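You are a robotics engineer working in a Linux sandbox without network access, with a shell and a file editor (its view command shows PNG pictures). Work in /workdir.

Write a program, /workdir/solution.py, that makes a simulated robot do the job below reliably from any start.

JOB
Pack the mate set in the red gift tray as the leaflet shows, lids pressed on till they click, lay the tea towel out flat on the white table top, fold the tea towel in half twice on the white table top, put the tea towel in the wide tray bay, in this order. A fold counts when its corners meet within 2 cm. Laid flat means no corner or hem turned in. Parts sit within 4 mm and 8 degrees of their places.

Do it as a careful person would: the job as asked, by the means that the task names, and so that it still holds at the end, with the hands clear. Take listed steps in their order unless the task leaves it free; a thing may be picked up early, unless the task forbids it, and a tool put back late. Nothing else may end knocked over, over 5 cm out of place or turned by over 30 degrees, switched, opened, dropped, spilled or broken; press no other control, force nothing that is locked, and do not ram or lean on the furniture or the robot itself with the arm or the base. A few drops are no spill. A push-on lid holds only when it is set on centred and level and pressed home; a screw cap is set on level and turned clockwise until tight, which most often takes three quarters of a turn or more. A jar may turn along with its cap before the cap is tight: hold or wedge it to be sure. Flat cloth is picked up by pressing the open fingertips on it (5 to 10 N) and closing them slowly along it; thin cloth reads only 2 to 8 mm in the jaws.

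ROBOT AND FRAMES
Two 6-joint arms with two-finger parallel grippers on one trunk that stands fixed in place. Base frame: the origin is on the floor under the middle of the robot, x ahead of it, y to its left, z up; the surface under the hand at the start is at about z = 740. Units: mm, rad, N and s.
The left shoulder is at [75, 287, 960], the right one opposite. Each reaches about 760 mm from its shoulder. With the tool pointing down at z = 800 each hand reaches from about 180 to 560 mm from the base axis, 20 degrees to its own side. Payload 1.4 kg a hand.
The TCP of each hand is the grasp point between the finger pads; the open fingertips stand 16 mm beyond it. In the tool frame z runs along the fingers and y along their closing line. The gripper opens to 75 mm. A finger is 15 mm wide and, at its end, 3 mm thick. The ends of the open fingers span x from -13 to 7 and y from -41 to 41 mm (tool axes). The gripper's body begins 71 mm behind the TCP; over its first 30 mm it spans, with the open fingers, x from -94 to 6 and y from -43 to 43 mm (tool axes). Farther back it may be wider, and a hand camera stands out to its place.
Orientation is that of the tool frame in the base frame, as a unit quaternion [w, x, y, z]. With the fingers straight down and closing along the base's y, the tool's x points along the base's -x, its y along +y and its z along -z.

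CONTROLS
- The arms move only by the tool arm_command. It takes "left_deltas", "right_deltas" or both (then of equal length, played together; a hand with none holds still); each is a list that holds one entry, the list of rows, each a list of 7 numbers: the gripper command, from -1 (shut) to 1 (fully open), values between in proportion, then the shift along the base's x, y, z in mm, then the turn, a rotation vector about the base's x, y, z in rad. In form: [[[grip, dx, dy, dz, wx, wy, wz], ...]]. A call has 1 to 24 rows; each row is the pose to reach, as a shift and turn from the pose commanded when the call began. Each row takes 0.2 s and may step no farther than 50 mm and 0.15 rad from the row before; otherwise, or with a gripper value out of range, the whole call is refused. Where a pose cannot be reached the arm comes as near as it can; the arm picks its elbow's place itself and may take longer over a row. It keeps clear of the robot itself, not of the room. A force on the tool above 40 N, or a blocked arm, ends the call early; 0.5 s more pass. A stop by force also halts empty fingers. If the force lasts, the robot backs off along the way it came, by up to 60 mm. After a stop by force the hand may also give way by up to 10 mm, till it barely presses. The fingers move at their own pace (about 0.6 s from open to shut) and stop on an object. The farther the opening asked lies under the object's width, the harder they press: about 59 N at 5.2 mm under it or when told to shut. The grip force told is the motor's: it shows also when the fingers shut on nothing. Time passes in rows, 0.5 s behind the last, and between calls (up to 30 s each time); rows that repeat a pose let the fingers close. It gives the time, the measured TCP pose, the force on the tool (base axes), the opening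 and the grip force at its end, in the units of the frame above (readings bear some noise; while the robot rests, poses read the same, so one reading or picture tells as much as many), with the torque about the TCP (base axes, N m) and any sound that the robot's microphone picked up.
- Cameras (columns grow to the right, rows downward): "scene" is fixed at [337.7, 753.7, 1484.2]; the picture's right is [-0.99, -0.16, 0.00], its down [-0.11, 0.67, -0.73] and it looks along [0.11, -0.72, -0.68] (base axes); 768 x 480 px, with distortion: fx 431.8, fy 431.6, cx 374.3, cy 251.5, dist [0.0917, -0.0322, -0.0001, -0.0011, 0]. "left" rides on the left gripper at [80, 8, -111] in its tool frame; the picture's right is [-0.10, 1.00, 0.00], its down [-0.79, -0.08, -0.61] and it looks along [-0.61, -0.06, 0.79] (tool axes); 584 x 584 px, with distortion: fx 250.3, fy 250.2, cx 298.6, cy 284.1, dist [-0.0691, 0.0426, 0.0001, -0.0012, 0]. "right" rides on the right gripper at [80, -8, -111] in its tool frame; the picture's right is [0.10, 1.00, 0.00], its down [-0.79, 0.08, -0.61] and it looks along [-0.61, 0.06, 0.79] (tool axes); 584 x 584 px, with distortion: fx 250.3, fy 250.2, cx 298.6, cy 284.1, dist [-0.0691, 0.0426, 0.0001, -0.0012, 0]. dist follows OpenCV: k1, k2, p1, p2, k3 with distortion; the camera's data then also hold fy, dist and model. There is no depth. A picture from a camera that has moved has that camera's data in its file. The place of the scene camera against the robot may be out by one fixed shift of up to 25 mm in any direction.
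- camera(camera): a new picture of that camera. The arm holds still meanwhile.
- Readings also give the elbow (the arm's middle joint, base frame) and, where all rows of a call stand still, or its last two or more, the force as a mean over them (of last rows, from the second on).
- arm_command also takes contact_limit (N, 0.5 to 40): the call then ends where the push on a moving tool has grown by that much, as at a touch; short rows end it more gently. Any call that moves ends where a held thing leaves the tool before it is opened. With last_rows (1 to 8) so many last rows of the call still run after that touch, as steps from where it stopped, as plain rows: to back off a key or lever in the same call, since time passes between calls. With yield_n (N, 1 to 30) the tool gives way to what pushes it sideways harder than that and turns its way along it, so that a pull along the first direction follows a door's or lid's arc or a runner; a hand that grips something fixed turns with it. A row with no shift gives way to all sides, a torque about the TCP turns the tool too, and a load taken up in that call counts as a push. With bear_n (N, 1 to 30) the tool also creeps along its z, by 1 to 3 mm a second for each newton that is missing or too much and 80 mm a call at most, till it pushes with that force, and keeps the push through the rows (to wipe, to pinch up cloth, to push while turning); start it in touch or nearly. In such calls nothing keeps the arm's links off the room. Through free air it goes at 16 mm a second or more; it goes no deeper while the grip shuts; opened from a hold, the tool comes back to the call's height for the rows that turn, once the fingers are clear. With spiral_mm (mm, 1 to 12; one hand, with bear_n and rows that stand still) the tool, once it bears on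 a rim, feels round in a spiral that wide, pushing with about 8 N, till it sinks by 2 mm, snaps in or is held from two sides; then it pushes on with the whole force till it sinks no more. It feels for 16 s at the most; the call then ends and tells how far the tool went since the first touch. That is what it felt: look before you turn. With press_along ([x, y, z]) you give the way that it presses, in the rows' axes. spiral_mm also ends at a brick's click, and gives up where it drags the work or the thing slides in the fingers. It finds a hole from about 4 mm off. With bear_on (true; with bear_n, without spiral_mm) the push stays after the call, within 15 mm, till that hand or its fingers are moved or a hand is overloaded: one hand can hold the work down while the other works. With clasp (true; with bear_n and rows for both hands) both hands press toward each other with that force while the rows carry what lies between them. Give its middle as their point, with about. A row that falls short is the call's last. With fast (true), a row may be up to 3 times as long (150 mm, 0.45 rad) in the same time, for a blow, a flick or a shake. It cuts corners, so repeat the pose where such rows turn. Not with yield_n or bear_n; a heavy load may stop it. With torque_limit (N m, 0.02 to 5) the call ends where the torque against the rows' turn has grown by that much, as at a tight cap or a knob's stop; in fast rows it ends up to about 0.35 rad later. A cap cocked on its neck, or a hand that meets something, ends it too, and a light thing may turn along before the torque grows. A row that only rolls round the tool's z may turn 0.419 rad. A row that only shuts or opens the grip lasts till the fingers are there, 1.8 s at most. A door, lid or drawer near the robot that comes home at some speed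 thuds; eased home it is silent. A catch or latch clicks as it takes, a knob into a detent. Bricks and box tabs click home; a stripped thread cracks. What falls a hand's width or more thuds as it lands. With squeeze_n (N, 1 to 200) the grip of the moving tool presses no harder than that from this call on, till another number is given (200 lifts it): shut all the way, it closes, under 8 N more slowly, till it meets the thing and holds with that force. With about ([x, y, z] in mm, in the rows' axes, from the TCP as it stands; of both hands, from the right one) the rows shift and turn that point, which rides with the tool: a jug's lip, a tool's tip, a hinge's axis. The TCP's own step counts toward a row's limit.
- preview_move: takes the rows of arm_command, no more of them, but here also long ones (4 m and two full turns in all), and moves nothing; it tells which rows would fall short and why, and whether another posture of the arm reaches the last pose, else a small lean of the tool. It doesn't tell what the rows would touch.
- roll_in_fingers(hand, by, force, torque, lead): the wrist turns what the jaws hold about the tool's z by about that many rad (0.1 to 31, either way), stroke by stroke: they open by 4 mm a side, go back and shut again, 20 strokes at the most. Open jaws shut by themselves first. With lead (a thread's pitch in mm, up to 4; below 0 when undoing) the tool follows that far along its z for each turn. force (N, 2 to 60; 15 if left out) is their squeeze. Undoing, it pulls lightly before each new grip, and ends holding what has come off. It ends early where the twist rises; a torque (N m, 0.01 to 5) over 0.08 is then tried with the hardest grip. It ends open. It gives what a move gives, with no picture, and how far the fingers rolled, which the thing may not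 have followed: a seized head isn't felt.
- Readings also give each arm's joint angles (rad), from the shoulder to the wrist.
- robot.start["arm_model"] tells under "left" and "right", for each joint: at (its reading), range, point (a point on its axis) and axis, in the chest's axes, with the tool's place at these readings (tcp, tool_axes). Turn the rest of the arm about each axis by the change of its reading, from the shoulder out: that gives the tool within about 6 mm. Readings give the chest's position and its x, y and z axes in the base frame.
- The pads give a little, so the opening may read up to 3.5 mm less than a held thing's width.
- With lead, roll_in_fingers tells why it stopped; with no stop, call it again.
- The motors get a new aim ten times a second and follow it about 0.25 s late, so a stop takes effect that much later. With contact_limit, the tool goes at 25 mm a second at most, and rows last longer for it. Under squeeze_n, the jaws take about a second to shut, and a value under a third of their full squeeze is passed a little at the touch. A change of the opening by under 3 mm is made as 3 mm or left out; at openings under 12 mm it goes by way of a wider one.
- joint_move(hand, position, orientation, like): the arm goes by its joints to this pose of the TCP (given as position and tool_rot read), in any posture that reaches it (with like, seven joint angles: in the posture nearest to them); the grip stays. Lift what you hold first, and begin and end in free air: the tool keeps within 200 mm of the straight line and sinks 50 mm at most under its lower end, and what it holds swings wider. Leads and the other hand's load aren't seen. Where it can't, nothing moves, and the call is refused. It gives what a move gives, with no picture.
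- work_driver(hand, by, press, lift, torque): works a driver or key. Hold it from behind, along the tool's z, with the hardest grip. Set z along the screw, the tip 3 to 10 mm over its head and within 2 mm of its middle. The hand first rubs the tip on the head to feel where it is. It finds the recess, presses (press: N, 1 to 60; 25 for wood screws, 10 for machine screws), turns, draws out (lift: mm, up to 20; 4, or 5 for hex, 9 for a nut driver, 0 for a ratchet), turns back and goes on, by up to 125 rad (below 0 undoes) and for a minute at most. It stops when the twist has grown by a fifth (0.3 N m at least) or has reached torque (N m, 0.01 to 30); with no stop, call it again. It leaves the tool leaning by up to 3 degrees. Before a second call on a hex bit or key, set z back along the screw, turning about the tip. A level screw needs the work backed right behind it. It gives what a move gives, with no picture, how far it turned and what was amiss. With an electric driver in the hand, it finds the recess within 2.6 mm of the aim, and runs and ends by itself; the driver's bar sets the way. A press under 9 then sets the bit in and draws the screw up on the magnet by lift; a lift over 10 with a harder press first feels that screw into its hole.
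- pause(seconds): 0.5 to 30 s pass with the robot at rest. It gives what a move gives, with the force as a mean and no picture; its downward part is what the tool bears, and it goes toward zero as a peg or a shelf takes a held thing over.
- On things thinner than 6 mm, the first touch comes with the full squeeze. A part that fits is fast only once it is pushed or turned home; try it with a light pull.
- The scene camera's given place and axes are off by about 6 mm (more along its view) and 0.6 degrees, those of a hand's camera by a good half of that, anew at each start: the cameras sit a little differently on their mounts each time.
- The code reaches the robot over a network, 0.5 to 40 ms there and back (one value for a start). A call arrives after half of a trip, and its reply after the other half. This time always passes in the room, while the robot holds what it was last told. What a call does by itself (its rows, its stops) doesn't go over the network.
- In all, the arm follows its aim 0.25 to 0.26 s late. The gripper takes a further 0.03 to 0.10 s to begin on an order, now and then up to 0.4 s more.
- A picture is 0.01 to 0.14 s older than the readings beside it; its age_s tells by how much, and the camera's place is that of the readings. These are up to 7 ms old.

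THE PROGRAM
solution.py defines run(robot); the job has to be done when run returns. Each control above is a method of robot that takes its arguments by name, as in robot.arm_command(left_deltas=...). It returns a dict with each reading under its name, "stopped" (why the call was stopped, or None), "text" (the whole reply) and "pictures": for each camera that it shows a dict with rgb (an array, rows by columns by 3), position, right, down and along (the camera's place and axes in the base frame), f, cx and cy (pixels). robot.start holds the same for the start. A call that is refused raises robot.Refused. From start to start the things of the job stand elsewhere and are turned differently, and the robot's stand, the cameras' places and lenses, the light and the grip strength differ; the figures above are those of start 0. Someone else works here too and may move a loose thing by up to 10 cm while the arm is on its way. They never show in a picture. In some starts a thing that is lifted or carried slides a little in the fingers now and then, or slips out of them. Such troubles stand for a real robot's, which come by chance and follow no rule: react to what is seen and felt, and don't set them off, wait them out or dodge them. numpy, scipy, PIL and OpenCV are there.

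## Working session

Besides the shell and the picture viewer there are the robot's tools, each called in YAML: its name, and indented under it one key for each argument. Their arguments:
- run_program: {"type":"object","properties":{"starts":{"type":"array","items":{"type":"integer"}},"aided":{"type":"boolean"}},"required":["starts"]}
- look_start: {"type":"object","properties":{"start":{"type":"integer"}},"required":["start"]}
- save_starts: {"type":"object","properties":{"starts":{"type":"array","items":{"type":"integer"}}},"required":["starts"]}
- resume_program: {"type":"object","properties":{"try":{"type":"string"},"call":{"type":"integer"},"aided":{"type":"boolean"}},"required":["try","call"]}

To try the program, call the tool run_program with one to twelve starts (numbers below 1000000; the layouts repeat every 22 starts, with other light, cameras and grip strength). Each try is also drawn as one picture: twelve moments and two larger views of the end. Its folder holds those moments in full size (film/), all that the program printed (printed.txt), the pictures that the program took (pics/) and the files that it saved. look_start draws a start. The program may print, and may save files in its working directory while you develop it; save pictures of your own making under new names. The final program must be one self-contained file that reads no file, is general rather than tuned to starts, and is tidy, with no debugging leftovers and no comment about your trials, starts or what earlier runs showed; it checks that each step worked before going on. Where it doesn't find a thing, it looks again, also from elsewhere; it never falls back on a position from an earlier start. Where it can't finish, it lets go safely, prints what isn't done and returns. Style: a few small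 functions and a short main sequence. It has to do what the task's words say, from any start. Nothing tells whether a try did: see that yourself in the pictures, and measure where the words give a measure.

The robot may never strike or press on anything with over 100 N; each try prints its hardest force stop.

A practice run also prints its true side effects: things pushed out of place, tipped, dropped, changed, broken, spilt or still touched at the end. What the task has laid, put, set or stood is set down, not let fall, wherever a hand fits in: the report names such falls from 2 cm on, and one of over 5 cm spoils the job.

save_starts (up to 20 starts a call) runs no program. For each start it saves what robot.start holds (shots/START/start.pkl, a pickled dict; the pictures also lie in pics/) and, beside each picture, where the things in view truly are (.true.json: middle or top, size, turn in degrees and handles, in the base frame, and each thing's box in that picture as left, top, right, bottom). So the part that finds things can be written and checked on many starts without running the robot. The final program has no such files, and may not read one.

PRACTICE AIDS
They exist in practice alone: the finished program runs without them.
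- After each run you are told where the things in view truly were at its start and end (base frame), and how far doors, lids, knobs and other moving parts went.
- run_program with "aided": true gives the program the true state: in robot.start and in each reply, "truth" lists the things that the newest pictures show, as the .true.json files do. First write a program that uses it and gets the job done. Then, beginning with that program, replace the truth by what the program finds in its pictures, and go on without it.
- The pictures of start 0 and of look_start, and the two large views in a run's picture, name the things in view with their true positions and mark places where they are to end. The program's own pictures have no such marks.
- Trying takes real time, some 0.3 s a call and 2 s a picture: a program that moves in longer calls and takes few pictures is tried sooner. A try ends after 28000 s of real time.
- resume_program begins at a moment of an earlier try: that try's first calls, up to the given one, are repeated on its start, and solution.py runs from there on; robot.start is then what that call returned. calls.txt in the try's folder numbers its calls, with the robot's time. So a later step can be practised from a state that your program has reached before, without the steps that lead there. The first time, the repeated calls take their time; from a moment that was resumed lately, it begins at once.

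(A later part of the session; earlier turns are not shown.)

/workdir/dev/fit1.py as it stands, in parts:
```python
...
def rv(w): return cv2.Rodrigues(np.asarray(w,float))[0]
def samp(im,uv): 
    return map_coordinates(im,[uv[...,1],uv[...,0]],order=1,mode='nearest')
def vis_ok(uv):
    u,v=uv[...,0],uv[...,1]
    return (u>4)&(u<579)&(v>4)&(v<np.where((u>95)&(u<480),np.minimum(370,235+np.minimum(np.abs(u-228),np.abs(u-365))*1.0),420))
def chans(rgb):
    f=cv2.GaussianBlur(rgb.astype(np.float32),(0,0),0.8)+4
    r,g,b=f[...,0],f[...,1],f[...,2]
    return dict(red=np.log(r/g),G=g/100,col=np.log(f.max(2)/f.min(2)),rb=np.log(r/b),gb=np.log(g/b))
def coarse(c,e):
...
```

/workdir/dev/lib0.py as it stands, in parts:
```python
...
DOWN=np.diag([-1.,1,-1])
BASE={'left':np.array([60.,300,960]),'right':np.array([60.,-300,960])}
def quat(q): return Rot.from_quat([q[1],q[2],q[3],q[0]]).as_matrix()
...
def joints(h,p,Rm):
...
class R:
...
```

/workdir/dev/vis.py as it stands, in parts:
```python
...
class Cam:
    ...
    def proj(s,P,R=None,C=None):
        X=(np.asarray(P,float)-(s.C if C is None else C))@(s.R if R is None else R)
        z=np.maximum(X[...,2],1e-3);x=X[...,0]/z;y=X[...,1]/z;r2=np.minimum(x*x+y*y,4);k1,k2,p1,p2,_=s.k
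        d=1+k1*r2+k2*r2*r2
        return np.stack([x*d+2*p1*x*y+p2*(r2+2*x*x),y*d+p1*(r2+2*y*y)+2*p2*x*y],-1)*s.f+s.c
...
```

View /workdir/v/a.png

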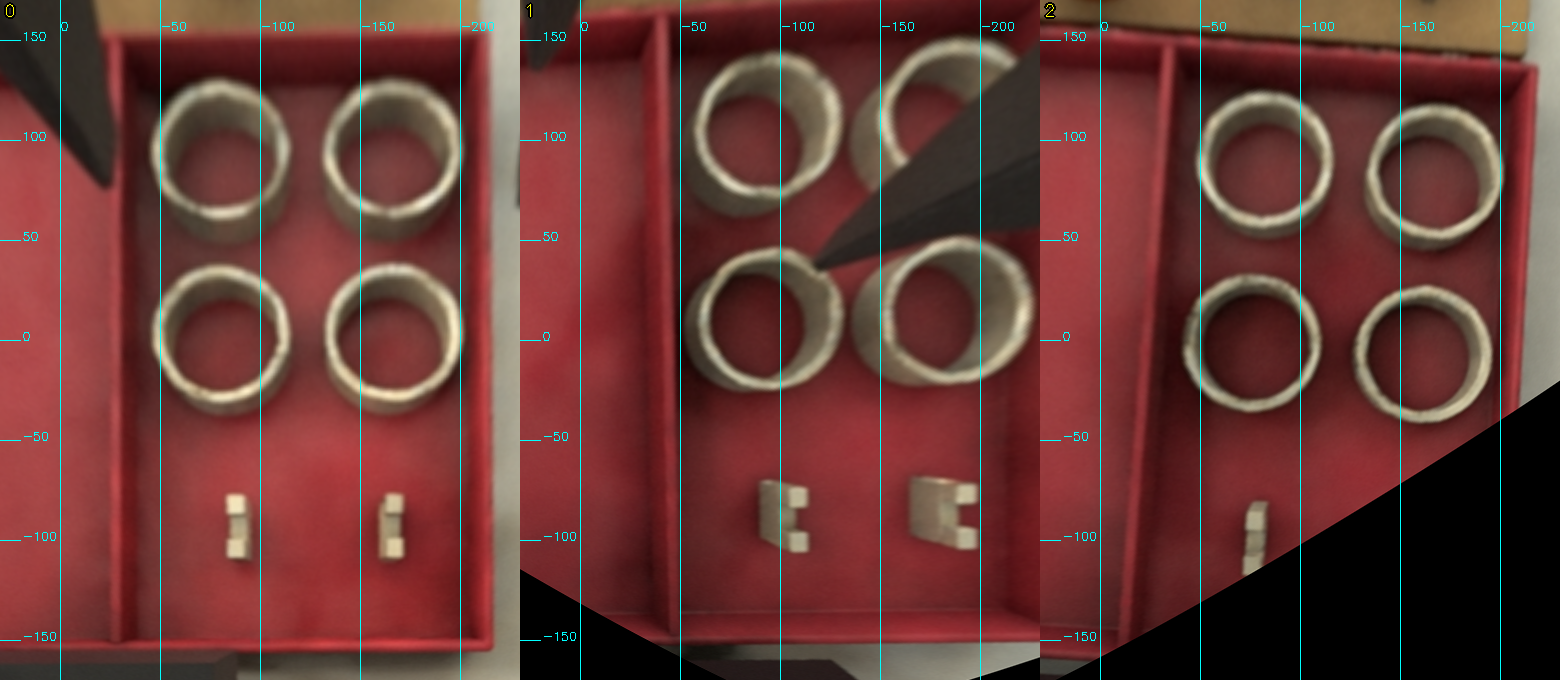

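```bash
cd /workdir/dev; cat > fit2.py <<'E'
from fit1 import *
import sys
G0=dict(rx0=0,rx1=90,ry0=-80,ry1=-165,ro=34,ri=30,rz=765,hx=150,hy=212.5,tz=774,lr=28,lz=761,cx=-92,cy0=-87,cy1=-163,cz=770,cw=4,ca=7,cb=15)
def model(g,t,C,lids):
    """returns points, tangents, 'bright side' points, channel"""
    out=[]
    a=np.linspace(0,2*np.pi,32,endpoint=False);n=np.c_[np.cos(a),np.sin(a),0*a];tg=np.c_[-np.sin(a),np.cos(a),0*a]
    for x in(g['rx0'],g['rx1']):
        for y in(g['ry0'],g['ry1']):
            c=np.array([t[0]+x,t[1]+y,g['rz']])
            out.append((c+n*g['ro'],tg,-n,0));out.append((c+n*g['ri'],tg,n,0))
    for ax,sg in((0,1),(0,-1),(1,1),(1,-1)):
        h=[g['hx'],g['hy']];h0=[150,212.5];s=np.linspace(-1,1,40)*(h0[1-ax]-12)
        P=np.zeros((40,3));P[:,ax]=t[ax]+sg*h[ax];P[:,1-ax]=t[1-ax]+s
        P[:,2]=741 if (C[ax]-t[ax])*sg>h0[ax] else g['tz']
        T=np.zeros((40,3));T[:,1-ax]=1;N=np.zeros((40,3));N[:,ax]=-sg
        out.append((P,T,N,1))
    for l in lids:
        P=np.array([l[0],l[1],0])+n*g['lr'];P[:,2]=np.where(((C-[l[0],l[1],0])[:2]@n[:,:2].T)>28,746.5,g['lz'])
        out.append((P,tg,-n,l[2]))
    for y in(g['cy0'],g['cy1']):
        for sx in(-1,1):
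            m=(g['ca']+g['cb'])/2
            for d in(-1.5,1.5):
                P=np.array([[sx*g['ca'],d,0],[sx*g['cb'],d,0],[sx*m+d,g['cw'],0],[sx*m+d,-g['cw'],0]])+[t[0]+g['cx'],t[1]+y,g['cz']]
                out.append((P,np.array([[0,1,0],[0,1,0],[1,0,0],[1,0,0.]]),np.array([[sx,0,0],[-sx,0,0],[0,-1,0],[0,1,0.]]),0))
    return np.vstack([o[0] for o in out]),np.vstack([o[1] for o in out]),np.vstack([o[2] for o in out]),np.concatenate([[o[3]]*len(o[0]) for o in out])
def search(c,ch,P,T,N,K,w):
    uv=c.proj(P);t=c.proj(P+T*.5)-uv;n=np.c_[-t[:,1],t[:,0]];n/=np.linalg.norm(n,axis=1)[:,None]+1e-9
    n*=np.sign(((c.proj(P+N*.5)-uv)*n).sum(1))[:,None]
    s=np.arange(-w-1,w+1.01,.5);U=uv[:,None]+n[:,None]*s[None,:,None]
    V=np.zeros(U.shape[:2]);
    for k,im in enumerate(ch):V[K==k]=samp(im,U[K==k])
    dark=samp(ch[-1],U)
    D=V[:,4:]-V[:,:-4];s=s[2:-2];j=np.clip(D.argmax(1),1,D.shape[1]-2);i=np.arange(len(j))
    a,b,d=D[i,j-1],D[i,j],D[i,j+1];off=s[j]+.5*np.clip(.5*(a-d)/(a-2*b+d-1e-9),-1,1)
    ok=vis_ok(uv)&(b>0.15)&(b>=a)&(b>=d)&((P-c.C)@c.R[:,2]>30)&(dark.max(1)<.5)
    return uv+n*off[:,None],n,ok
def prep(c):
    h=chans(c.rgb);f=c.rgb.astype(np.float32)
    dark=((f.max(2)<75)&(f.max(2)-f.min(2)<22)).astype(np.float32);dark=cv2.morphologyEx(dark,cv2.MORPH_OPEN,np.ones((5,5)))
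    return [h['G'],h['red'],-h['red'],-h['gb'],h['rb'],dark]
def load(run):
    L=pickle.load(open(f'../runs/{run}/log.pkl','rb'));T={}
    for e in L:
        for q in e['truth']:T[q['name']]=q
    for e in L:
        e['tray']=T['red gift tray']['centre'];e['lids']=[T[n+' tin lid']['centre'][:2]+[k] for n,k in(('green',2),('pink',3),('orange',4))]
        e['c']=c=Cam(e['pic']);e['R0']=c.R.copy();e['C0']=c.C.copy();e['ch']=prep(c);e['run']=run
    return L
def refine(e,g,ws=(10,6,4,2.5,2)):
    c=e['c'];tcp=np.array(e['st'][e['cam']+'_position']);off=e['R0'].T@(tcp-e['C0'])
    for w in ws:
        P,T,N,K=model(g,e['tray'],c.C,e['lids']);m,n,ok=search(c,e['ch'],P,T,N,K,w)
        e['obs']=(m,n,ok,c.C.copy())
        if ok.sum()<30:e['n']=0;return
        def f(x):
            R_=rv(x[:3]/300)@c.R;C=c.C+x[3:]
            return np.r_[((c.proj(P[ok],R_,C)-m[ok])*n[ok]).sum(1),(C+R_@off-tcp)/15]
        r=least_squares(f,np.zeros(6),loss='soft_l1',f_scale=max(.4,w/8));x=r.x
        c.R=rv(x[:3]/300)@c.R;c.C=c.C+x[3:]
    res=r.fun[:-3];e['n']=int((abs(res)<1).sum());e['rms']=np.median(abs(res));e['cov']=np.linalg.inv(r.jac.T@r.jac);e['fr']=e['n']/max(1,vis_ok(c.proj(P)).sum())
if __name__=='__main__':
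    L=sum([load(r) for r in('005_start3','005_start6','005_start17')],[]);g=dict(G0)
    for e in L:coarse(e['c'],e);refine(e,g,(14,10,6,4,3))
    keys=[k for k in g if k not in('hx','hy')]
    for it in range(5):
        good=[e for e in L if e['n']>200 and e['rms']<.6]
        A=np.eye(len(keys))*1e-2;b=np.zeros(len(keys))
        for e in good:
            c=e['c'];m,n,ok,C=e['obs']
            def f(x):
                gg=dict(g);gg.update({k:g[k]+v for k,v in zip(keys,x[6:])})
                return ((c.proj(model(gg,e['tray'],C,e['lids'])[0][ok],rv(x[:3]/300)@c.R,c.C+x[3:6])-m[ok])*n[ok]).sum(1)
            x=np.zeros(6+len(keys));r0=f(x);J=np.array([(f(d*.01)-r0)/.01 for d in np.eye(len(x))]).T
            w=1/(1+(r0/.7)**2);H=J.T@(J*w[:,None]);v=J.T@(w*r0)
            S=H[6:,:6]@np.linalg.inv(H[:6,:6]);A+=H[6:,6:]-S@H[:6,6:];b+=v[6:]-S@v[:6]
        d=-np.linalg.solve(A,b);g.update({k:g[k]+v for k,v in zip(keys,d)})
        print(len(good),{k:round(float(v),1) for k,v in g.items()})
        for e in L:refine(e,g,(4,3,2))
    for e in L:e.pop('ch')
    pickle.dump((L,g),open('fit2.pkl','wb'))
    np.set_printoptions(precision=2)
    for e in L:
        c=e['c'];h=e['cam'];tcp=np.array(e['st'][h+'_position']);off=e['R0'].T@(tcp-e['C0'])
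        if e['n']>120 and e['rms']<.5:print(e['run'][4:],h[0],e['n'],'%.2f'%e['rms'],np.array(e['st'][h+'_joint angles'])[[0,1,3,4,5,6]],'drot',np.degrees(Rot.from_matrix(c.R@e['R0'].T).as_rotvec()).round(1),'dtcp',(c.C+c.R@off-tcp).round(1))
E
python3 fit2.py
```

```text
0 {'rx0': 0.0, 'rx1': 90.0, 'ry0': -80.0, 'ry1': -165.0, 'ro': 34.0, 'ri': 30.0, 'rz': 765.0, 'hx': 150.0, 'hy': 212.5, 'tz': 774.0, 'lr': 28.0, 'lz': 761.0, 'cx': -92.0, 'cy0': -87.0, 'cy1': -163.0, 'cz': 770.0, 'cw': 4.0, 'ca': 7.0, 'cb': 15.0}
4 {'rx0': 1.9, 'rx1': 92.7, 'ry0': -82.0, 'ry1': -166.8, 'ro': 33.8, 'ri': 28.5, 'rz': 765.1, 'hx': 150.0, 'hy': 212.5, 'tz': 773.5, 'lr': 27.5, 'lz': 760.9, 'cx': -91.9, 'cy0': -90.3, 'cy1': -164.9, 'cz': 771.3, 'cw': 4.6, 'ca': 6.2, 'cb': 16.2}
32 {'rx0': 2.8, 'rx1': 93.3, 'ry0': -82.4, 'ry1': -167.0, 'ro': 33.5, 'ri': 28.4, 'rz': 766.1, 'hx': 150.0, 'hy': 212.5, 'tz': 772.7, 'lr': 27.5, 'lz': 760.6, 'cx': -91.1, 'cy0': -90.5, 'cy1': -165.4, 'cz': 772.5, 'cw': 4.4, 'ca': 5.8, 'cb': 16.3}
40 {'rx0': 3.4, 'rx1': 93.7, 'ry0': -82.5, 'ry1': -166.8, 'ro': 33.3, 'ri': 28.4, 'rz': 766.4, 'hx': 150.0, 'hy': 212.5, 'tz': 772.1, 'lr': 27.5, 'lz': 760.4, 'cx': -90.6, 'cy0': -90.8, 'cy1': -165.7, 'cz': 773.1, 'cw': 4.3, 'ca': 5.6, 'cb': 16.2}
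42 {'rx0': 3.7, 'rx1': 93.9, 'ry0': -82.6, 'ry1': -166.7, 'ro': 33.3, 'ri': 28.3, 'rz': 766.5, 'hx': 150.0, 'hy': 212.5, 'tz': 771.7, 'lr': 27.5, 'lz': 760.2, 'cx': -90.6, 'cy0': -90.8, 'cy1': -165.8, 'cz': 773.4, 'cw': 4.2, 'ca': 5.6, 'cb': 15.8}
start3 r 287 0.24 [-0.83  0.4   1.42  1.31  1.58 -0.82] drot [ 1.5 -0.6  1.2] dtcp [-7.6  4.6  4.6]
start3 r 372 0.33 [-0.39  0.17  1.82  0.89  1.58  0.42] drot [0.1 0.8 1.3] dtcp [-9.6  7.6  4.8]
start3 r 382 0.28 [-0.37  0.48  1.16  1.36  1.59 -0.01] drot [0.3 0.6 1.1] dtcp [-7.2  3.   7. ]
start3 r 227 0.36 [-0.36 -0.07  2.14  0.52  1.35 -0.23] drot [-0.1  1.1  0.6] dtcp [-11.6   1.9   1.2]
start3 r 222 0.40 [-0.35 -0.08  2.16  0.51  1.34 -0.23] drot [-0.1  0.8  0.6] dtcp [-11.4   0.9   0.8]
start3 r 136 0.34 [ 0.09  0.75  1.09  1.24  1.57 -0.03] drot [0.5 1.1 1.2] dtcp [-4.5 -4.   7.8]
start3 r 153 0.35 [-0.11  0.42  1.39  1.03  1.51 -0.33] drot [-0.2  1.2  1.1] dtcp [-7.4 -0.1  4.6]
start3 r 140 0.40 [-0.24  0.88  0.87  1.19  1.6  -0.15] drot [0.3 1.3 1.5] dtcp [-5.8  4.2  5.5]
start3 r 306 0.31 [-0.55  0.06  1.8   0.83  1.42 -0.07] drot [0.4 1.  0.8] dtcp [-8.4  6.9  2.1]
start3 r 247 0.28 [0.15 0.09 1.74 1.19 1.54 0.08] drot [0.  0.4 1.3] dtcp [-8.6 -4.   8.5]
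start3 r 143 0.25 [ 0.25  0.52  1.07  1.43  1.54 -0.49] drot [1.4 2.1 1.3] dtcp [  0.7 -14.   10.4]
start3 r 176 0.27 [0.08 0.57 1.38 1.22 1.59 0.04] drot [0.4 0.5 1.4] dtcp [-4.9 -1.7  9.6]
start3 r 287 0.31 [-0.03  0.1   1.77  1.2   1.54 -0.31] drot [0.2 0.8 1.2] dtcp [-6.  -1.8  8.2]
start3 r 354 0.32 [-0.4  -0.14  1.92  0.89  1.5   0.27] drot [-0.1  1.   1.3] dtcp [-10.4   8.2   2.7]
start3 r 183 0.31 [-0.56  0.36  1.39  1.04  1.16 -0.89] drot [0.6 0.5 0.8] dtcp [-7.8  0.   1.7]
start3 r 206 0.36 [-0.51  0.21  1.74  0.68  1.41 -0.22] drot [0.1 0.5 1.2] dtcp [-12.7   4.3  -0.2]
start3 r 221 0.30 [-0.51  0.17  1.78  0.67  1.41 -0.22] drot [0.1 0.5 0.9] dtcp [-11.5   5.7  -0. ]
start3 r 196 0.40 [-0.27  0.25  1.84  0.82  1.45 -0.57] drot [0.5 0.3 0.8] dtcp [-9.1 -1.1  6.1]
start3 l 244 0.35 [ 0.73 -0.01  1.83  0.78  1.52 -0.14] drot [-0.   0.5 -3.3] dtcp [ 6.3  2.6 -0.8]
start3 l 163 0.27 [ 0.82  0.35  1.82  0.38  1.58 -0.22] drot [ 0.6  0.8 -3.4] dtcp [ 7.8  4.4 -2.4]
start3 l 211 0.50 [ 0.76  0.39  1.47  0.71  1.38 -0.8 ] drot [-0.3 -0.4 -2.4] dtcp [ 3.9  3.3 -4.1]
start3 l 242 0.36 [1.03 0.67 1.32 0.48 1.66 0.  ] drot [ 0.7  0.  -2.9] dtcp [ 3.7  3.2 -5.5]
start3 l 141 0.28 [ 0.69  0.52  1.1   1.17  1.44 -0.46] drot [-1.   0.7 -3.1] dtcp [ 9.4  1.9 -5.5]
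start3 l 327 0.44 [ 0.79  0.55  1.19  0.8   1.49 -0.22] drot [ 0.   0.1 -3. ] dtcp [ 5.5  3.2 -5.4]
start6 r 304 0.26 [-0.58  0.09  1.76  1.29  1.58 -0.58] drot [ 0.9 -2.2 -3.3] dtcp [ 1.1 -4.1 -7. ]
start6 l 189 0.36 [0.72 0.2  1.41 1.52 1.56 0.71] drot [-0.5  2.3  2.4] dtcp [5.6 4.7 6.9]
start6 r 179 0.44 [-0.34  0.25  2.    0.36  1.57 -0.39] drot [ 2.1 -2.4 -2.9] dtcp [ 1.2 -1.  -1.5]
start6 r 323 0.37 [-0.4   0.05  1.91  0.75  1.57  0.44] drot [ 1.3 -2.6 -2.5] dtcp [ 4.3 -4.2 -0.7]
start6 r 240 0.39 [-0.34  0.5   1.24  1.22  1.43 -0.36] drot [ 1.5 -0.7 -3.3] dtcp [ 5.5 -1.9 -3.2]
start6 r 318 0.37 [0.05 0.05 1.83 0.96 1.73 0.07] drot [ 1.9 -2.1 -2.9] dtcp [ 2.5  0.8 -1.6]
start6 r 270 0.37 [-0.09 -0.16  2.18  0.56  1.52  0.42] drot [ 2.1 -1.4 -2.4] dtcp [ 5.6 -0.8  3.3]
start6 r 185 0.41 [-0.04  0.58  1.15  1.19  1.57  0.23] drot [ 1.7 -0.5 -3.6] dtcp [ 8.6 -1.8 -3. ]
start6 r 143 0.48 [ 0.15  0.39  1.36  1.15  1.62 -0.17] drot [ 3.2 -0.4 -2.9] dtcp [ 5.6 -4.1 -2.1]
start6 r 250 0.36 [-0.36  0.01  2.01  0.64  1.46 -0.17] drot [ 2.  -1.8 -2.6] dtcp [ 4.1 -0.8 -0.5]
start6 r 255 0.41 [-0.2   0.26  1.8   1.16  1.58  0.41] drot [ 0.4 -2.3 -3.4] dtcp [ 4.2 -3.8 -6.2]
start6 r 382 0.29 [-0.49  0.45  1.28  1.4   1.57 -0.16] drot [ 0.1 -2.2 -3.2] dtcp [ 2.8 -2.8 -6.5]
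start6 r 349 0.30 [-0.23  0.29  1.54  1.34  1.58 -0.8 ] drot [ 1.  -1.  -3.5] dtcp [ 0.2 -1.  -4.8]
start6 r 345 0.29 [-0.21  0.28  1.54  1.34  1.58 -0.79] drot [ 1.1 -1.1 -3.3] dtcp [ 0.3 -1.4 -4.7]
start6 r 195 0.38 [-0.24  0.56  1.33  1.17  1.49 -0.74] drot [ 1.5 -1.7 -3.4] dtcp [-0.5 -0.1 -4. ]
start6 r 354 0.41 [0.41 0.24 1.6  1.18 1.72 0.74] drot [ 1.4 -1.8 -2.8] dtcp [ 2.   3.6 -4.7]
start6 r 251 0.34 [-0.48  0.07  1.93  0.69  1.64 -0.01] drot [ 1.8 -2.8 -2.5] dtcp [ 4.  -4.4 -2.3]
start6 r 199 0.37 [-0.2   0.28  1.57  0.88  1.59 -0.02] drot [ 1.8 -1.7 -3.2] dtcp [ 5.1 -2.7 -1.4]
start6 l 149 0.30 [ 0.37  0.7   1.02  0.98  1.46 -0.13] drot [-2.4  1.6  1.9] dtcp [ 0.4  6.  -0.4]
start6 l 280 0.31 [0.83 0.93 0.7  1.28 1.67 0.31] drot [-1.1  1.4  2.6] dtcp [-2.7  6.1 -5. ]
start6 l 180 0.45 [0.75 0.33 1.78 0.63 1.64 0.47] drot [-0.9  2.4  1. ] dtcp [2.6 6.8 2.3]
start6 l 372 0.47 [ 0.93  0.79  0.74  1.1   1.49 -0.  ] drot [-1.3  1.9  1.6] dtcp [-2.8  4.9 -9.5]
start17 r 282 0.28 [-0.68  0.09  1.76  1.29  1.57 -0.68] drot [-0.4 -4.4  0.7] dtcp [-2.5 -9.1 -0.5]
start17 r 296 0.38 [-0.27  0.62  0.98  1.43  1.54  0.15] drot [ 0.7 -3.4  0.4] dtcp [ 2.9 -4.   1.9]
start17 r 287 0.34 [-0.67  0.02  2.14  0.49  1.46  0.25] drot [-1.7 -3.9  1. ] dtcp [-3.6 -9.3  9. ]
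start17 r 140 0.29 [0.1  0.37 1.75 1.02 1.57 0.29] drot [ 1.9 -3.7  0.7] dtcp [0.4 4.9 0.4]
start17 r 130 0.26 [0.11 0.38 1.75 1.02 1.57 0.3 ] drot [ 2.5 -4.1  0.6] dtcp [-0.   4.2  1.6]
start17 r 330 0.25 [-0.3   0.82  1.03  1.46  1.59 -0.15] drot [ 0.8 -4.3  0.2] dtcp [ 1.3 -3.  -4. ]
start17 r 332 0.33 [-0.46  0.84  1.    1.41  1.57  0.4 ] drot [-0.  -4.   0.4] dtcp [ 1.1 -6.2 -2. ]
start17 r 204 0.40 [-0.02  0.2   1.8   0.67  1.81  0.69] drot [ 1.1 -3.   1. ] dtcp [2.5 1.9 8.9]
start17 r 211 0.43 [-0.02  0.2   1.81  0.65  1.82  0.7 ] drot [ 0.9 -3.3  1. ] dtcp [1.2 2.4 8.7]
start17 r 141 0.43 [-0.05  0.57  1.47  1.22  1.57 -0.47] drot [ 2.  -4.1  0.2] dtcp [-0.   1.1 -1.7]
start17 r 342 0.30 [-0.51  0.59  1.38  1.15  1.58 -0.17] drot [-0.4 -4.3  0.6] dtcp [-0.8 -5.7 -0.3]
start17 r 320 0.23 [-0.68  0.73  1.08  1.36  1.57  0.24] drot [-0.6 -4.1  0.6] dtcp [ -1.  -10.   -1.6]
start17 r 340 0.25 [-0.44  0.26  1.61  1.27  1.57 -0.66] drot [ 0.6 -4.6  0.6] dtcp [-0.6 -4.5  0.4]
start17 r 175 0.32 [-0.57  0.68  1.16  1.08  1.6   0.52] drot [-0.4 -4.1  1.1] dtcp [-1.  -8.7  4.9]
start17 r 140 0.30 [-0.55  0.88  0.79  1.28  1.51 -0.3 ] drot [-0.9 -4.6  0.4] dtcp [-4.9 -7.2  2.5]
start17 l 183 0.42 [0.73 0.42 1.46 0.78 1.75 0.35] drot [ 1.7  1.1 -3.8] dtcp [ 9.9  1.  -2.9]
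start17 l 243 0.30 [ 0.98  0.35  1.52  0.59  1.59 -0.26] drot [ 2.1 -0.9 -3.1] dtcp [ 3.2  0.9 -5.5]
start17 l 222 0.27 [ 0.95  0.55  1.17  0.99  1.75 -0.01] drot [ 1.7  0.1 -3.7] dtcp [ 1.8 -1.6 -5.5]
start17 l 167 0.23 [ 0.73  0.45  1.39  0.93  1.55 -0.15] drot [ 0.9 -0.  -3.4] dtcp [ 0.6 -2.2 -4.5]
```

```bash
cd /workdir/dev; cat > fit3.py <<'E'
from fit2 import *
np.set_printoptions(precision=2)
def Rx(a):return rv([a,0,0])
def Ry(a):return rv([0,a,0])
def Rz(a):return rv([0,0,a])
def frames(h,q):
    R=Rz(q[0]);p=BASE[h].copy();A=[[0,0,1.]];P=[p.copy()]
    p=p+R@[20,0,0];A.append(R[:,1]);P.append(p);R=R@Ry(q[1]);p=p+R@[0,0,264]
    A.append(R[:,1]);P.append(p);R=R@Ry(q[2]-np.pi/2);p=p+R@[245,0,60]
    A.append(R[:,1]);P.append(p);R=R@Ry(q[3]-np.pi/2);p=p+R@[0,0,-74]
    A.append(R[:,0]);P.append(p);R=R@Rx(q[4])
    A.append(-R[:,2]);P.append(p);R=R@Rz(-q[5]);p=p+R@[-44,0,-166]
    return p,R@DOWN,np.array(P),np.array(A)
def jac(h,q):
    p,R,P,A=frames(h,q);return np.vstack([A.T,np.cross(A,p-P).T]),p,R,P,A
if __name__=='__main__':
  L,g=pickle.load(open('fit2.pkl','rb'))
  for run in('005_start3','005_start6','005_start17'):
   for h in('right','left'):
    E=[e for e in L if e['run']==run and e['cam']==h and e['n']>150 and e['rms']<.5]
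    for mode in (('q',),('q','cam'),('q','cam','base'),('q','cam','base','sag')):
      H=[];Y=[];W=[]
      for e in E:
        tcp=np.array(e['st'][h+'_position']);Rt=quat(e['st'][h+'_tool_rot']);q=joints(h,tcp,Rt);J,p,R,P,A=jac(h,q);c=e['c']
        assert np.linalg.norm(p-tcp)<1 and abs(R-Rt).max()<.01,(p,tcp,R,Rt)
        C=e['C0'];cols=[np.r_[a*300,np.cross(a,C-pp)]*np.radians(3) for a,pp in zip(A,P)]
        if 'cam' in mode:cols+=[np.r_[a*300*np.radians(.4),0,0,0] for a in Rt.T]+[np.r_[0,0,0,a*3] for a in Rt.T]
        if 'base' in mode:cols+=[np.r_[a*300,np.cross(a,C-BASE[h])]*np.radians(1) for a in np.eye(3)[:2]]+[np.r_[0,0,0,a*3] for a in np.eye(3)]
        if 'sag' in mode:
            ms=[((P[1]+P[2])/2,1.5),((P[2]+P[3])/2,1.),((P[4]+p)/2*.6+.4*P[4],1.2)]
            for j in(1,2,3):
                tq=sum(np.cross(m-P[j],[0,0,-9.8*w])@A[j]/1000 for m,w in ms[j-1:])
                cols.append(np.r_[A[j]*300,np.cross(A[j],C-P[j])]*np.radians(.3)*tq)
        H.append(np.array(cols).T);Y.append(np.r_[Rot.from_matrix(c.R@e['R0'].T).as_rotvec()*300,c.C-C])
        W.append(np.linalg.inv(e['cov']*9+np.diag([1,1,1,.5,.5,.5])))
      N=sum(a.T@w@a for a,w in zip(H,W))+np.eye(H[0].shape[1]);x=np.linalg.solve(N,sum(a.T@w@y for a,w,y in zip(H,W,Y)))
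      r=np.array([y-a@x for a,y in zip(H,Y)]);r[:,:3]=np.degrees(r[:,:3]/300)
      print(run,h,len(E),mode,'res',r.std(0),'dq',x[:6]*3,x[6:].round(1))
E
python3 fit3.py; cat > t1.py <<'E'
from fit3 import *
for run in('005_start3','005_start6','005_start17'):
  M=pickle.load(open(f'../runs/{run}/moves.pkl','rb'))
  for h in('right','left'):
    prev=None;rows=[]
    for m in M:
        if m['h']!=h:continue
        qc=joints(h,m['p'],m['R']);qm=joints(h,m['st'][h+'_position'],quat(m['st'][h+'_tool_rot']))
        J=jac(h,qm)[0];tau=J.T@np.r_[m['st'][h+'_moment'],np.array(m['st'][h+'_wrist_force'])/1000]
        if prev is not None:rows.append(np.r_[np.degrees(qm-prev),np.degrees(qm-qc),tau])
        prev=qm
    rows=np.array(rows);big=abs(rows[:,:6])>1.5
    print(run,h)
    for j in range(6):
        d,e,t=rows[:,j],rows[:,6+j],rows[:,12+j];k=np.polyfit(e,t,1)
        print('  j',j,'up %.2f+-%.2f'%(e[d>1.5].mean(),e[d>1.5].std()),'down %.2f+-%.2f'%(e[d<-1.5].mean(),e[d<-1.5].std()),'small',np.c_[d,e][abs(d)<1.5][:6].round(1).tolist(),'tau/deg',k,'res %.2f'%np.std(t-np.polyval(k,e))) if h=='right' else 0
E
python3 t1.py 2>&1 | grep -v Warn
```

```text
005_start3 right 15 ('q',) res [0.23 0.36 0.22 2.53 2.59 2.4 ] dq [-0.01 -1.34  0.46  1.88  0.1  -1.08] []
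005_start3 right 15 ('q', 'cam') res [0.22 0.34 0.22 1.93 1.75 1.46] dq [ 0.44  0.46  0.3   0.58 -0.02 -0.74] [ 0.  -1.3  0.1  1.5 -0.3 -3.3]
005_start3 right 15 ('q', 'cam', 'base') res [0.18 0.34 0.19 1.57 1.35 0.97] dq [-0.15  0.5   1.05  0.31 -0.07 -1.37] [ 0.3 -0.9 -0.1  1.6 -0.1 -3.3  0.3 -0.7  1.3  0.8  0.2]
005_start3 right 15 ('q', 'cam', 'base', 'sag') res [0.19 0.29 0.19 1.48 1.32 1.  ] dq [-0.33  0.17 -0.35  0.48  0.15 -1.47] [ 0.5 -0.7 -0.1  1.6  0.1 -2.3  0.2 -0.7  1.3  0.7  0.7  0.1  1.   1. ]
005_start3 left 5 ('q',) res [0.15 0.27 0.34 3.28 0.92 1.66] dq [ 1.2   0.57  0.14 -0.35 -2.41  3.43] []
005_start3 left 5 ('q', 'cam') res [0.17 0.25 0.33 3.35 0.84 1.58] dq [ 1.1   0.75 -0.21 -0.39 -2.24  3.29] [ 0.4  0.5  0.1  0.5  0.1 -0.3]
005_start3 left 5 ('q', 'cam', 'base') res [0.16 0.25 0.33 3.27 0.8  1.46] dq [ 0.99  0.97 -0.28 -0.46 -2.08  3.33] [ 0.3  0.4  0.1  0.5  0.1 -0.3 -0.2  0.1  0.1  0.2  0.3]
005_start3 left 5 ('q', 'cam', 'base', 'sag') res [0.17 0.26 0.32 3.29 0.73 1.45] dq [ 0.94  0.55  0.28 -0.43 -1.95  3.35] [ 0.3  0.5  0.1  0.5  0.1 -0.2 -0.2  0.2  0.2  0.2  0.2  0.1 -0.3 -0.1]
005_start6 right 16 ('q',) res [0.31 0.5  0.25 2.44 1.6  1.84] dq [-0.83  0.21  0.4  -1.71  1.07  2.74] []
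005_start6 right 16 ('q', 'cam') res [0.22 0.47 0.25 2.42 1.61 1.87] dq [-0.7   0.1   0.59 -1.56  0.4   2.79] [-1.7 -0.8  0.2 -0.3 -0.1  0.2]
005_start6 right 16 ('q', 'cam', 'base') res [0.22 0.45 0.24 2.29 1.1  1.3 ] dq [-0.3   1.14  0.1  -1.7   0.41  3.12] [-1.  -0.5 -0.  -0.8  0.6  0.3  0.2 -0.7 -1.8 -1.3 -0.1]
005_start6 right 16 ('q', 'cam', 'base', 'sag') res [0.22 0.45 0.24 2.29 1.08 1.28] dq [-0.29  1.04  0.54 -1.63  0.41  3.12] [-1.  -0.6 -0.  -0.7  0.6  0.3  0.2 -0.7 -1.7 -1.3 -0.2  0.  -0.4  0.4]
005_start6 left 4 ('q',) res [0.4  0.49 0.45 6.33 1.09 6.99] dq [ 1.2  -0.2   1.4  -0.52 -1.89 -1.42] []
005_start6 left 4 ('q', 'cam') res [0.35 0.63 0.47 6.37 1.2  6.26] dq [ 0.77  0.47  0.36  0.09 -1.46 -1.69] [ 1.  -0.7 -0.4  0.5  1.1  0.1]
005_start6 left 4 ('q', 'cam', 'base') res [0.37 0.6  0.46 5.89 1.19 6.05] dq [ 0.71  0.62  0.07 -0.06 -2.   -1.91] [ 0.4 -0.4 -0.3  0.2  0.9  0.2  0.3 -0.4 -0.3  1.1 -0.1]
005_start6 left 4 ('q', 'cam', 'base', 'sag') res [0.42 0.67 0.46 6.21 0.82 5.93] dq [ 0.75 -0.3   0.44 -0.13 -2.02 -1.87] [ 0.2 -0.5 -0.3  0.   0.7  0.2  0.3 -0.3 -0.2  0.9 -0.2  0.2  0.1 -0.1]
005_start17 right 11 ('q',) res [0.29 0.27 0.16 1.64 3.2  2.64] dq [-1.3  -0.81  0.8  -2.55  1.86 -1.65] []
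005_start17 right 11 ('q', 'cam') res [0.31 0.27 0.14 1.12 2.9  3.07] dq [-1.59 -0.03  0.67 -3.34  1.94 -1.86] [ 0.1 -0.7 -0.3  1.7  0.5 -1.6]
005_start17 right 11 ('q', 'cam', 'base') res [0.2  0.34 0.14 1.53 1.   1.01] dq [-0.78  0.52 -0.8  -3.25  1.63 -1.22] [-0.  -0.6 -0.2  0.   0.5 -1.1  0.3  0.  -4.8  0.3 -0.1]
005_start17 right 11 ('q', 'cam', 'base', 'sag') res [0.22 0.34 0.14 1.6  1.32 0.98] dq [-0.75 -0.41  0.27 -3.26  1.62 -1.2 ] [-0.2 -0.6 -0.2  0.1  0.4 -1.1  0.3  0.2 -4.4  0.1 -0.3  0.2 -0.6  0.6]
005_start17 left 4 ('q',) res [0.2  0.35 0.24 4.56 1.6  1.74] dq [-0.03  0.98 -0.76  0.63 -0.47  3.42] []
005_start17 left 4 ('q', 'cam') res [0.15 0.37 0.24 4.08 1.49 1.61] dq [ 0.4   1.09 -0.46  0.19 -0.44  3.68] [ 0.7  0.   0.4 -0.4 -0.9 -0.7]
005_start17 left 4 ('q', 'cam', 'base') res [0.12 0.38 0.25 4.22 1.39 1.56] dq [ 0.4   0.82 -0.06  0.2  -1.03  3.43] [ 0.5  0.   0.3 -0.3 -0.6 -0.5  0.3 -0.6  0.4 -0.2  0.1]
005_start17 left 4 ('q', 'cam', 'base', 'sag') res [0.09 0.37 0.25 4.21 1.36 1.59] dq [ 0.4   1.12 -0.65  0.18 -1.    3.47] [ 0.4  0.1  0.3 -0.3 -0.6 -0.4  0.3 -0.5  0.4 -0.2  0.1 -0.1  0.4  0.3]
005_start3 right
  j 0 up -0.32+-0.13 down 0.25+-0.16 small [[0.7, -0.2], [0.1, -0.2], [0.1, -0.2], [-0.8, 0.2], [1.1, -0.3], [0.3, -0.2]] tau/deg [0.58 0.04] res 0.23
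  j 1 up -0.79+-0.47 down 0.61+-0.20 small [[-0.0, 0.6], [-0.0, 0.4], [-0.1, 0.5], [-0.7, 0.6], [0.1, 0.0], [0.0, 0.0]] tau/deg [-0.67  0.3 ] res 0.45
  j 2 up -0.39+-0.45 down 0.83+-0.82 small [[-0.0, -0.3], [-0.0, 0.1], [0.3, -0.6], [0.9, -0.5], [-0.4, 1.1], [-0.1, 0.1]] tau/deg [ 1.18 -0.03] res 0.90
  j 3 up -0.75+-0.38 down 0.31+-0.52 small [[0.0, 0.2], [-0.0, -0.0], [-0.2, 0.3], [-0.2, 0.4], [0.4, -0.4], [-0.2, 0.3]] tau/deg [-0.72  0.04] res 0.89
  j 4 up -0.44+-0.23 down 0.27+-0.27 small [[1.5, -0.4], [-0.2, -0.4], [-0.1, -0.4], [0.7, -0.4], [-0.4, 0.1], [0.5, 0.4]] tau/deg [-0.02 -0.01] res 0.09
  j 5 up -0.51+-0.17 down 0.31+-0.22 small [[0.1, 0.1], [0.1, 0.1], [-1.1, 0.1], [0.9, -0.4], [0.4, -0.3], [-0.1, 0.1]] tau/deg [0.12 0.02] res 0.08
005_start3 left
005_start6 right
  j 0 up -0.31+-0.17 down 0.25+-0.16 small [[0.0, -0.3], [-0.2, -0.1], [-1.2, 0.4], [-0.2, 0.4], [0.1, 0.1], [-0.1, 0.4]] tau/deg [0.48 0.09] res 0.19
  j 1 up -0.69+-0.21 down 0.48+-0.49 small [[-0.8, 1.2], [-0.1, 0.4], [1.3, -0.6], [-0.6, 1.1], [1.3, -0.8], [0.2, -0.5]] tau/deg [-0.32  0.16] res 0.45
  j 2 up -0.22+-0.56 down 0.70+-0.14 small [[0.8, -0.5], [0.3, -0.6], [-0.1, 0.2], [0.0, 0.2], [-0.1, 0.4], [-0.0, 0.3]] tau/deg [ 1.37 -0.06] res 0.57
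  j 3 up -0.42+-0.30 down 0.37+-0.26 small [[-0.2, -0.5], [-0.5, 0.0], [0.6, -0.2], [-0.1, -0.4], [-0.4, -0.7], [-0.6, 0.5]] tau/deg [-0.48  0.11] res 0.68
  j 4 up -0.32+-0.36 down 0.49+-0.24 small [[0.2, -0.5], [-0.0, -0.4], [0.3, -0.3], [-0.4, 0.3], [0.4, -0.3], [0.2, -0.6]] tau/deg [-0.05  0.04] res 0.10
  j 5 up -0.43+-0.19 down 0.30+-0.22 small [[0.1, 0.3], [-0.5, 0.2], [1.4, -0.2], [-1.2, 0.4], [-0.1, 0.6], [0.1, 0.4]] tau/deg [0.06 0.02] res 0.07
005_start6 left
005_start17 right
  j 0 up -0.14+-0.14 down 0.29+-0.22 small [[-0.2, 0.3], [-0.7, 0.3], [-0.3, 0.1], [0.5, 0.1], [0.2, 0.1], [-0.6, 0.4]] tau/deg [ 0.15 -0.01] res 0.22
  j 1 up -0.92+-0.32 down 0.46+-0.25 small [[-0.1, -0.4], [-0.1, -0.5], [-0.6, 0.6], [1.4, -0.4], [1.1, -0.2], [1.1, -0.5]] tau/deg [-0.3   0.08] res 0.51
  j 2 up -0.19+-0.37 down 0.95+-0.51 small [[-0.2, 0.6], [0.1, -0.0], [0.7, -0.3], [-0.6, 1.0], [-0.0, -0.2], [0.2, 0.1]] tau/deg [ 1.29 -0.28] res 0.86
  j 3 up -0.69+-0.24 down 0.23+-0.26 small [[0.3, -0.5], [-0.3, 0.1], [-0.1, -0.1], [0.2, 0.2], [0.3, -0.6], [0.1, -0.2]] tau/deg [-0.39  0.13] res 0.88
  j 4 up -0.45+-0.45 down 0.16+-0.42 small [[-0.0, -0.1], [-0.0, -0.2], [-0.0, -0.2], [0.1, -0.1], [0.2, 0.1], [1.3, -0.5]] tau/deg [0.06 0.01] res 0.09
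  j 5 up -0.20+-0.18 down 0.55+-0.14 small [[-0.1, 0.4], [-0.4, 0.6], [1.5, -0.1], [-0.1, 0.4], [0.6, 0.1], [0.1, 0.1]] tau/deg [ 0.12 -0.01] res 0.07
005_start17 left
```

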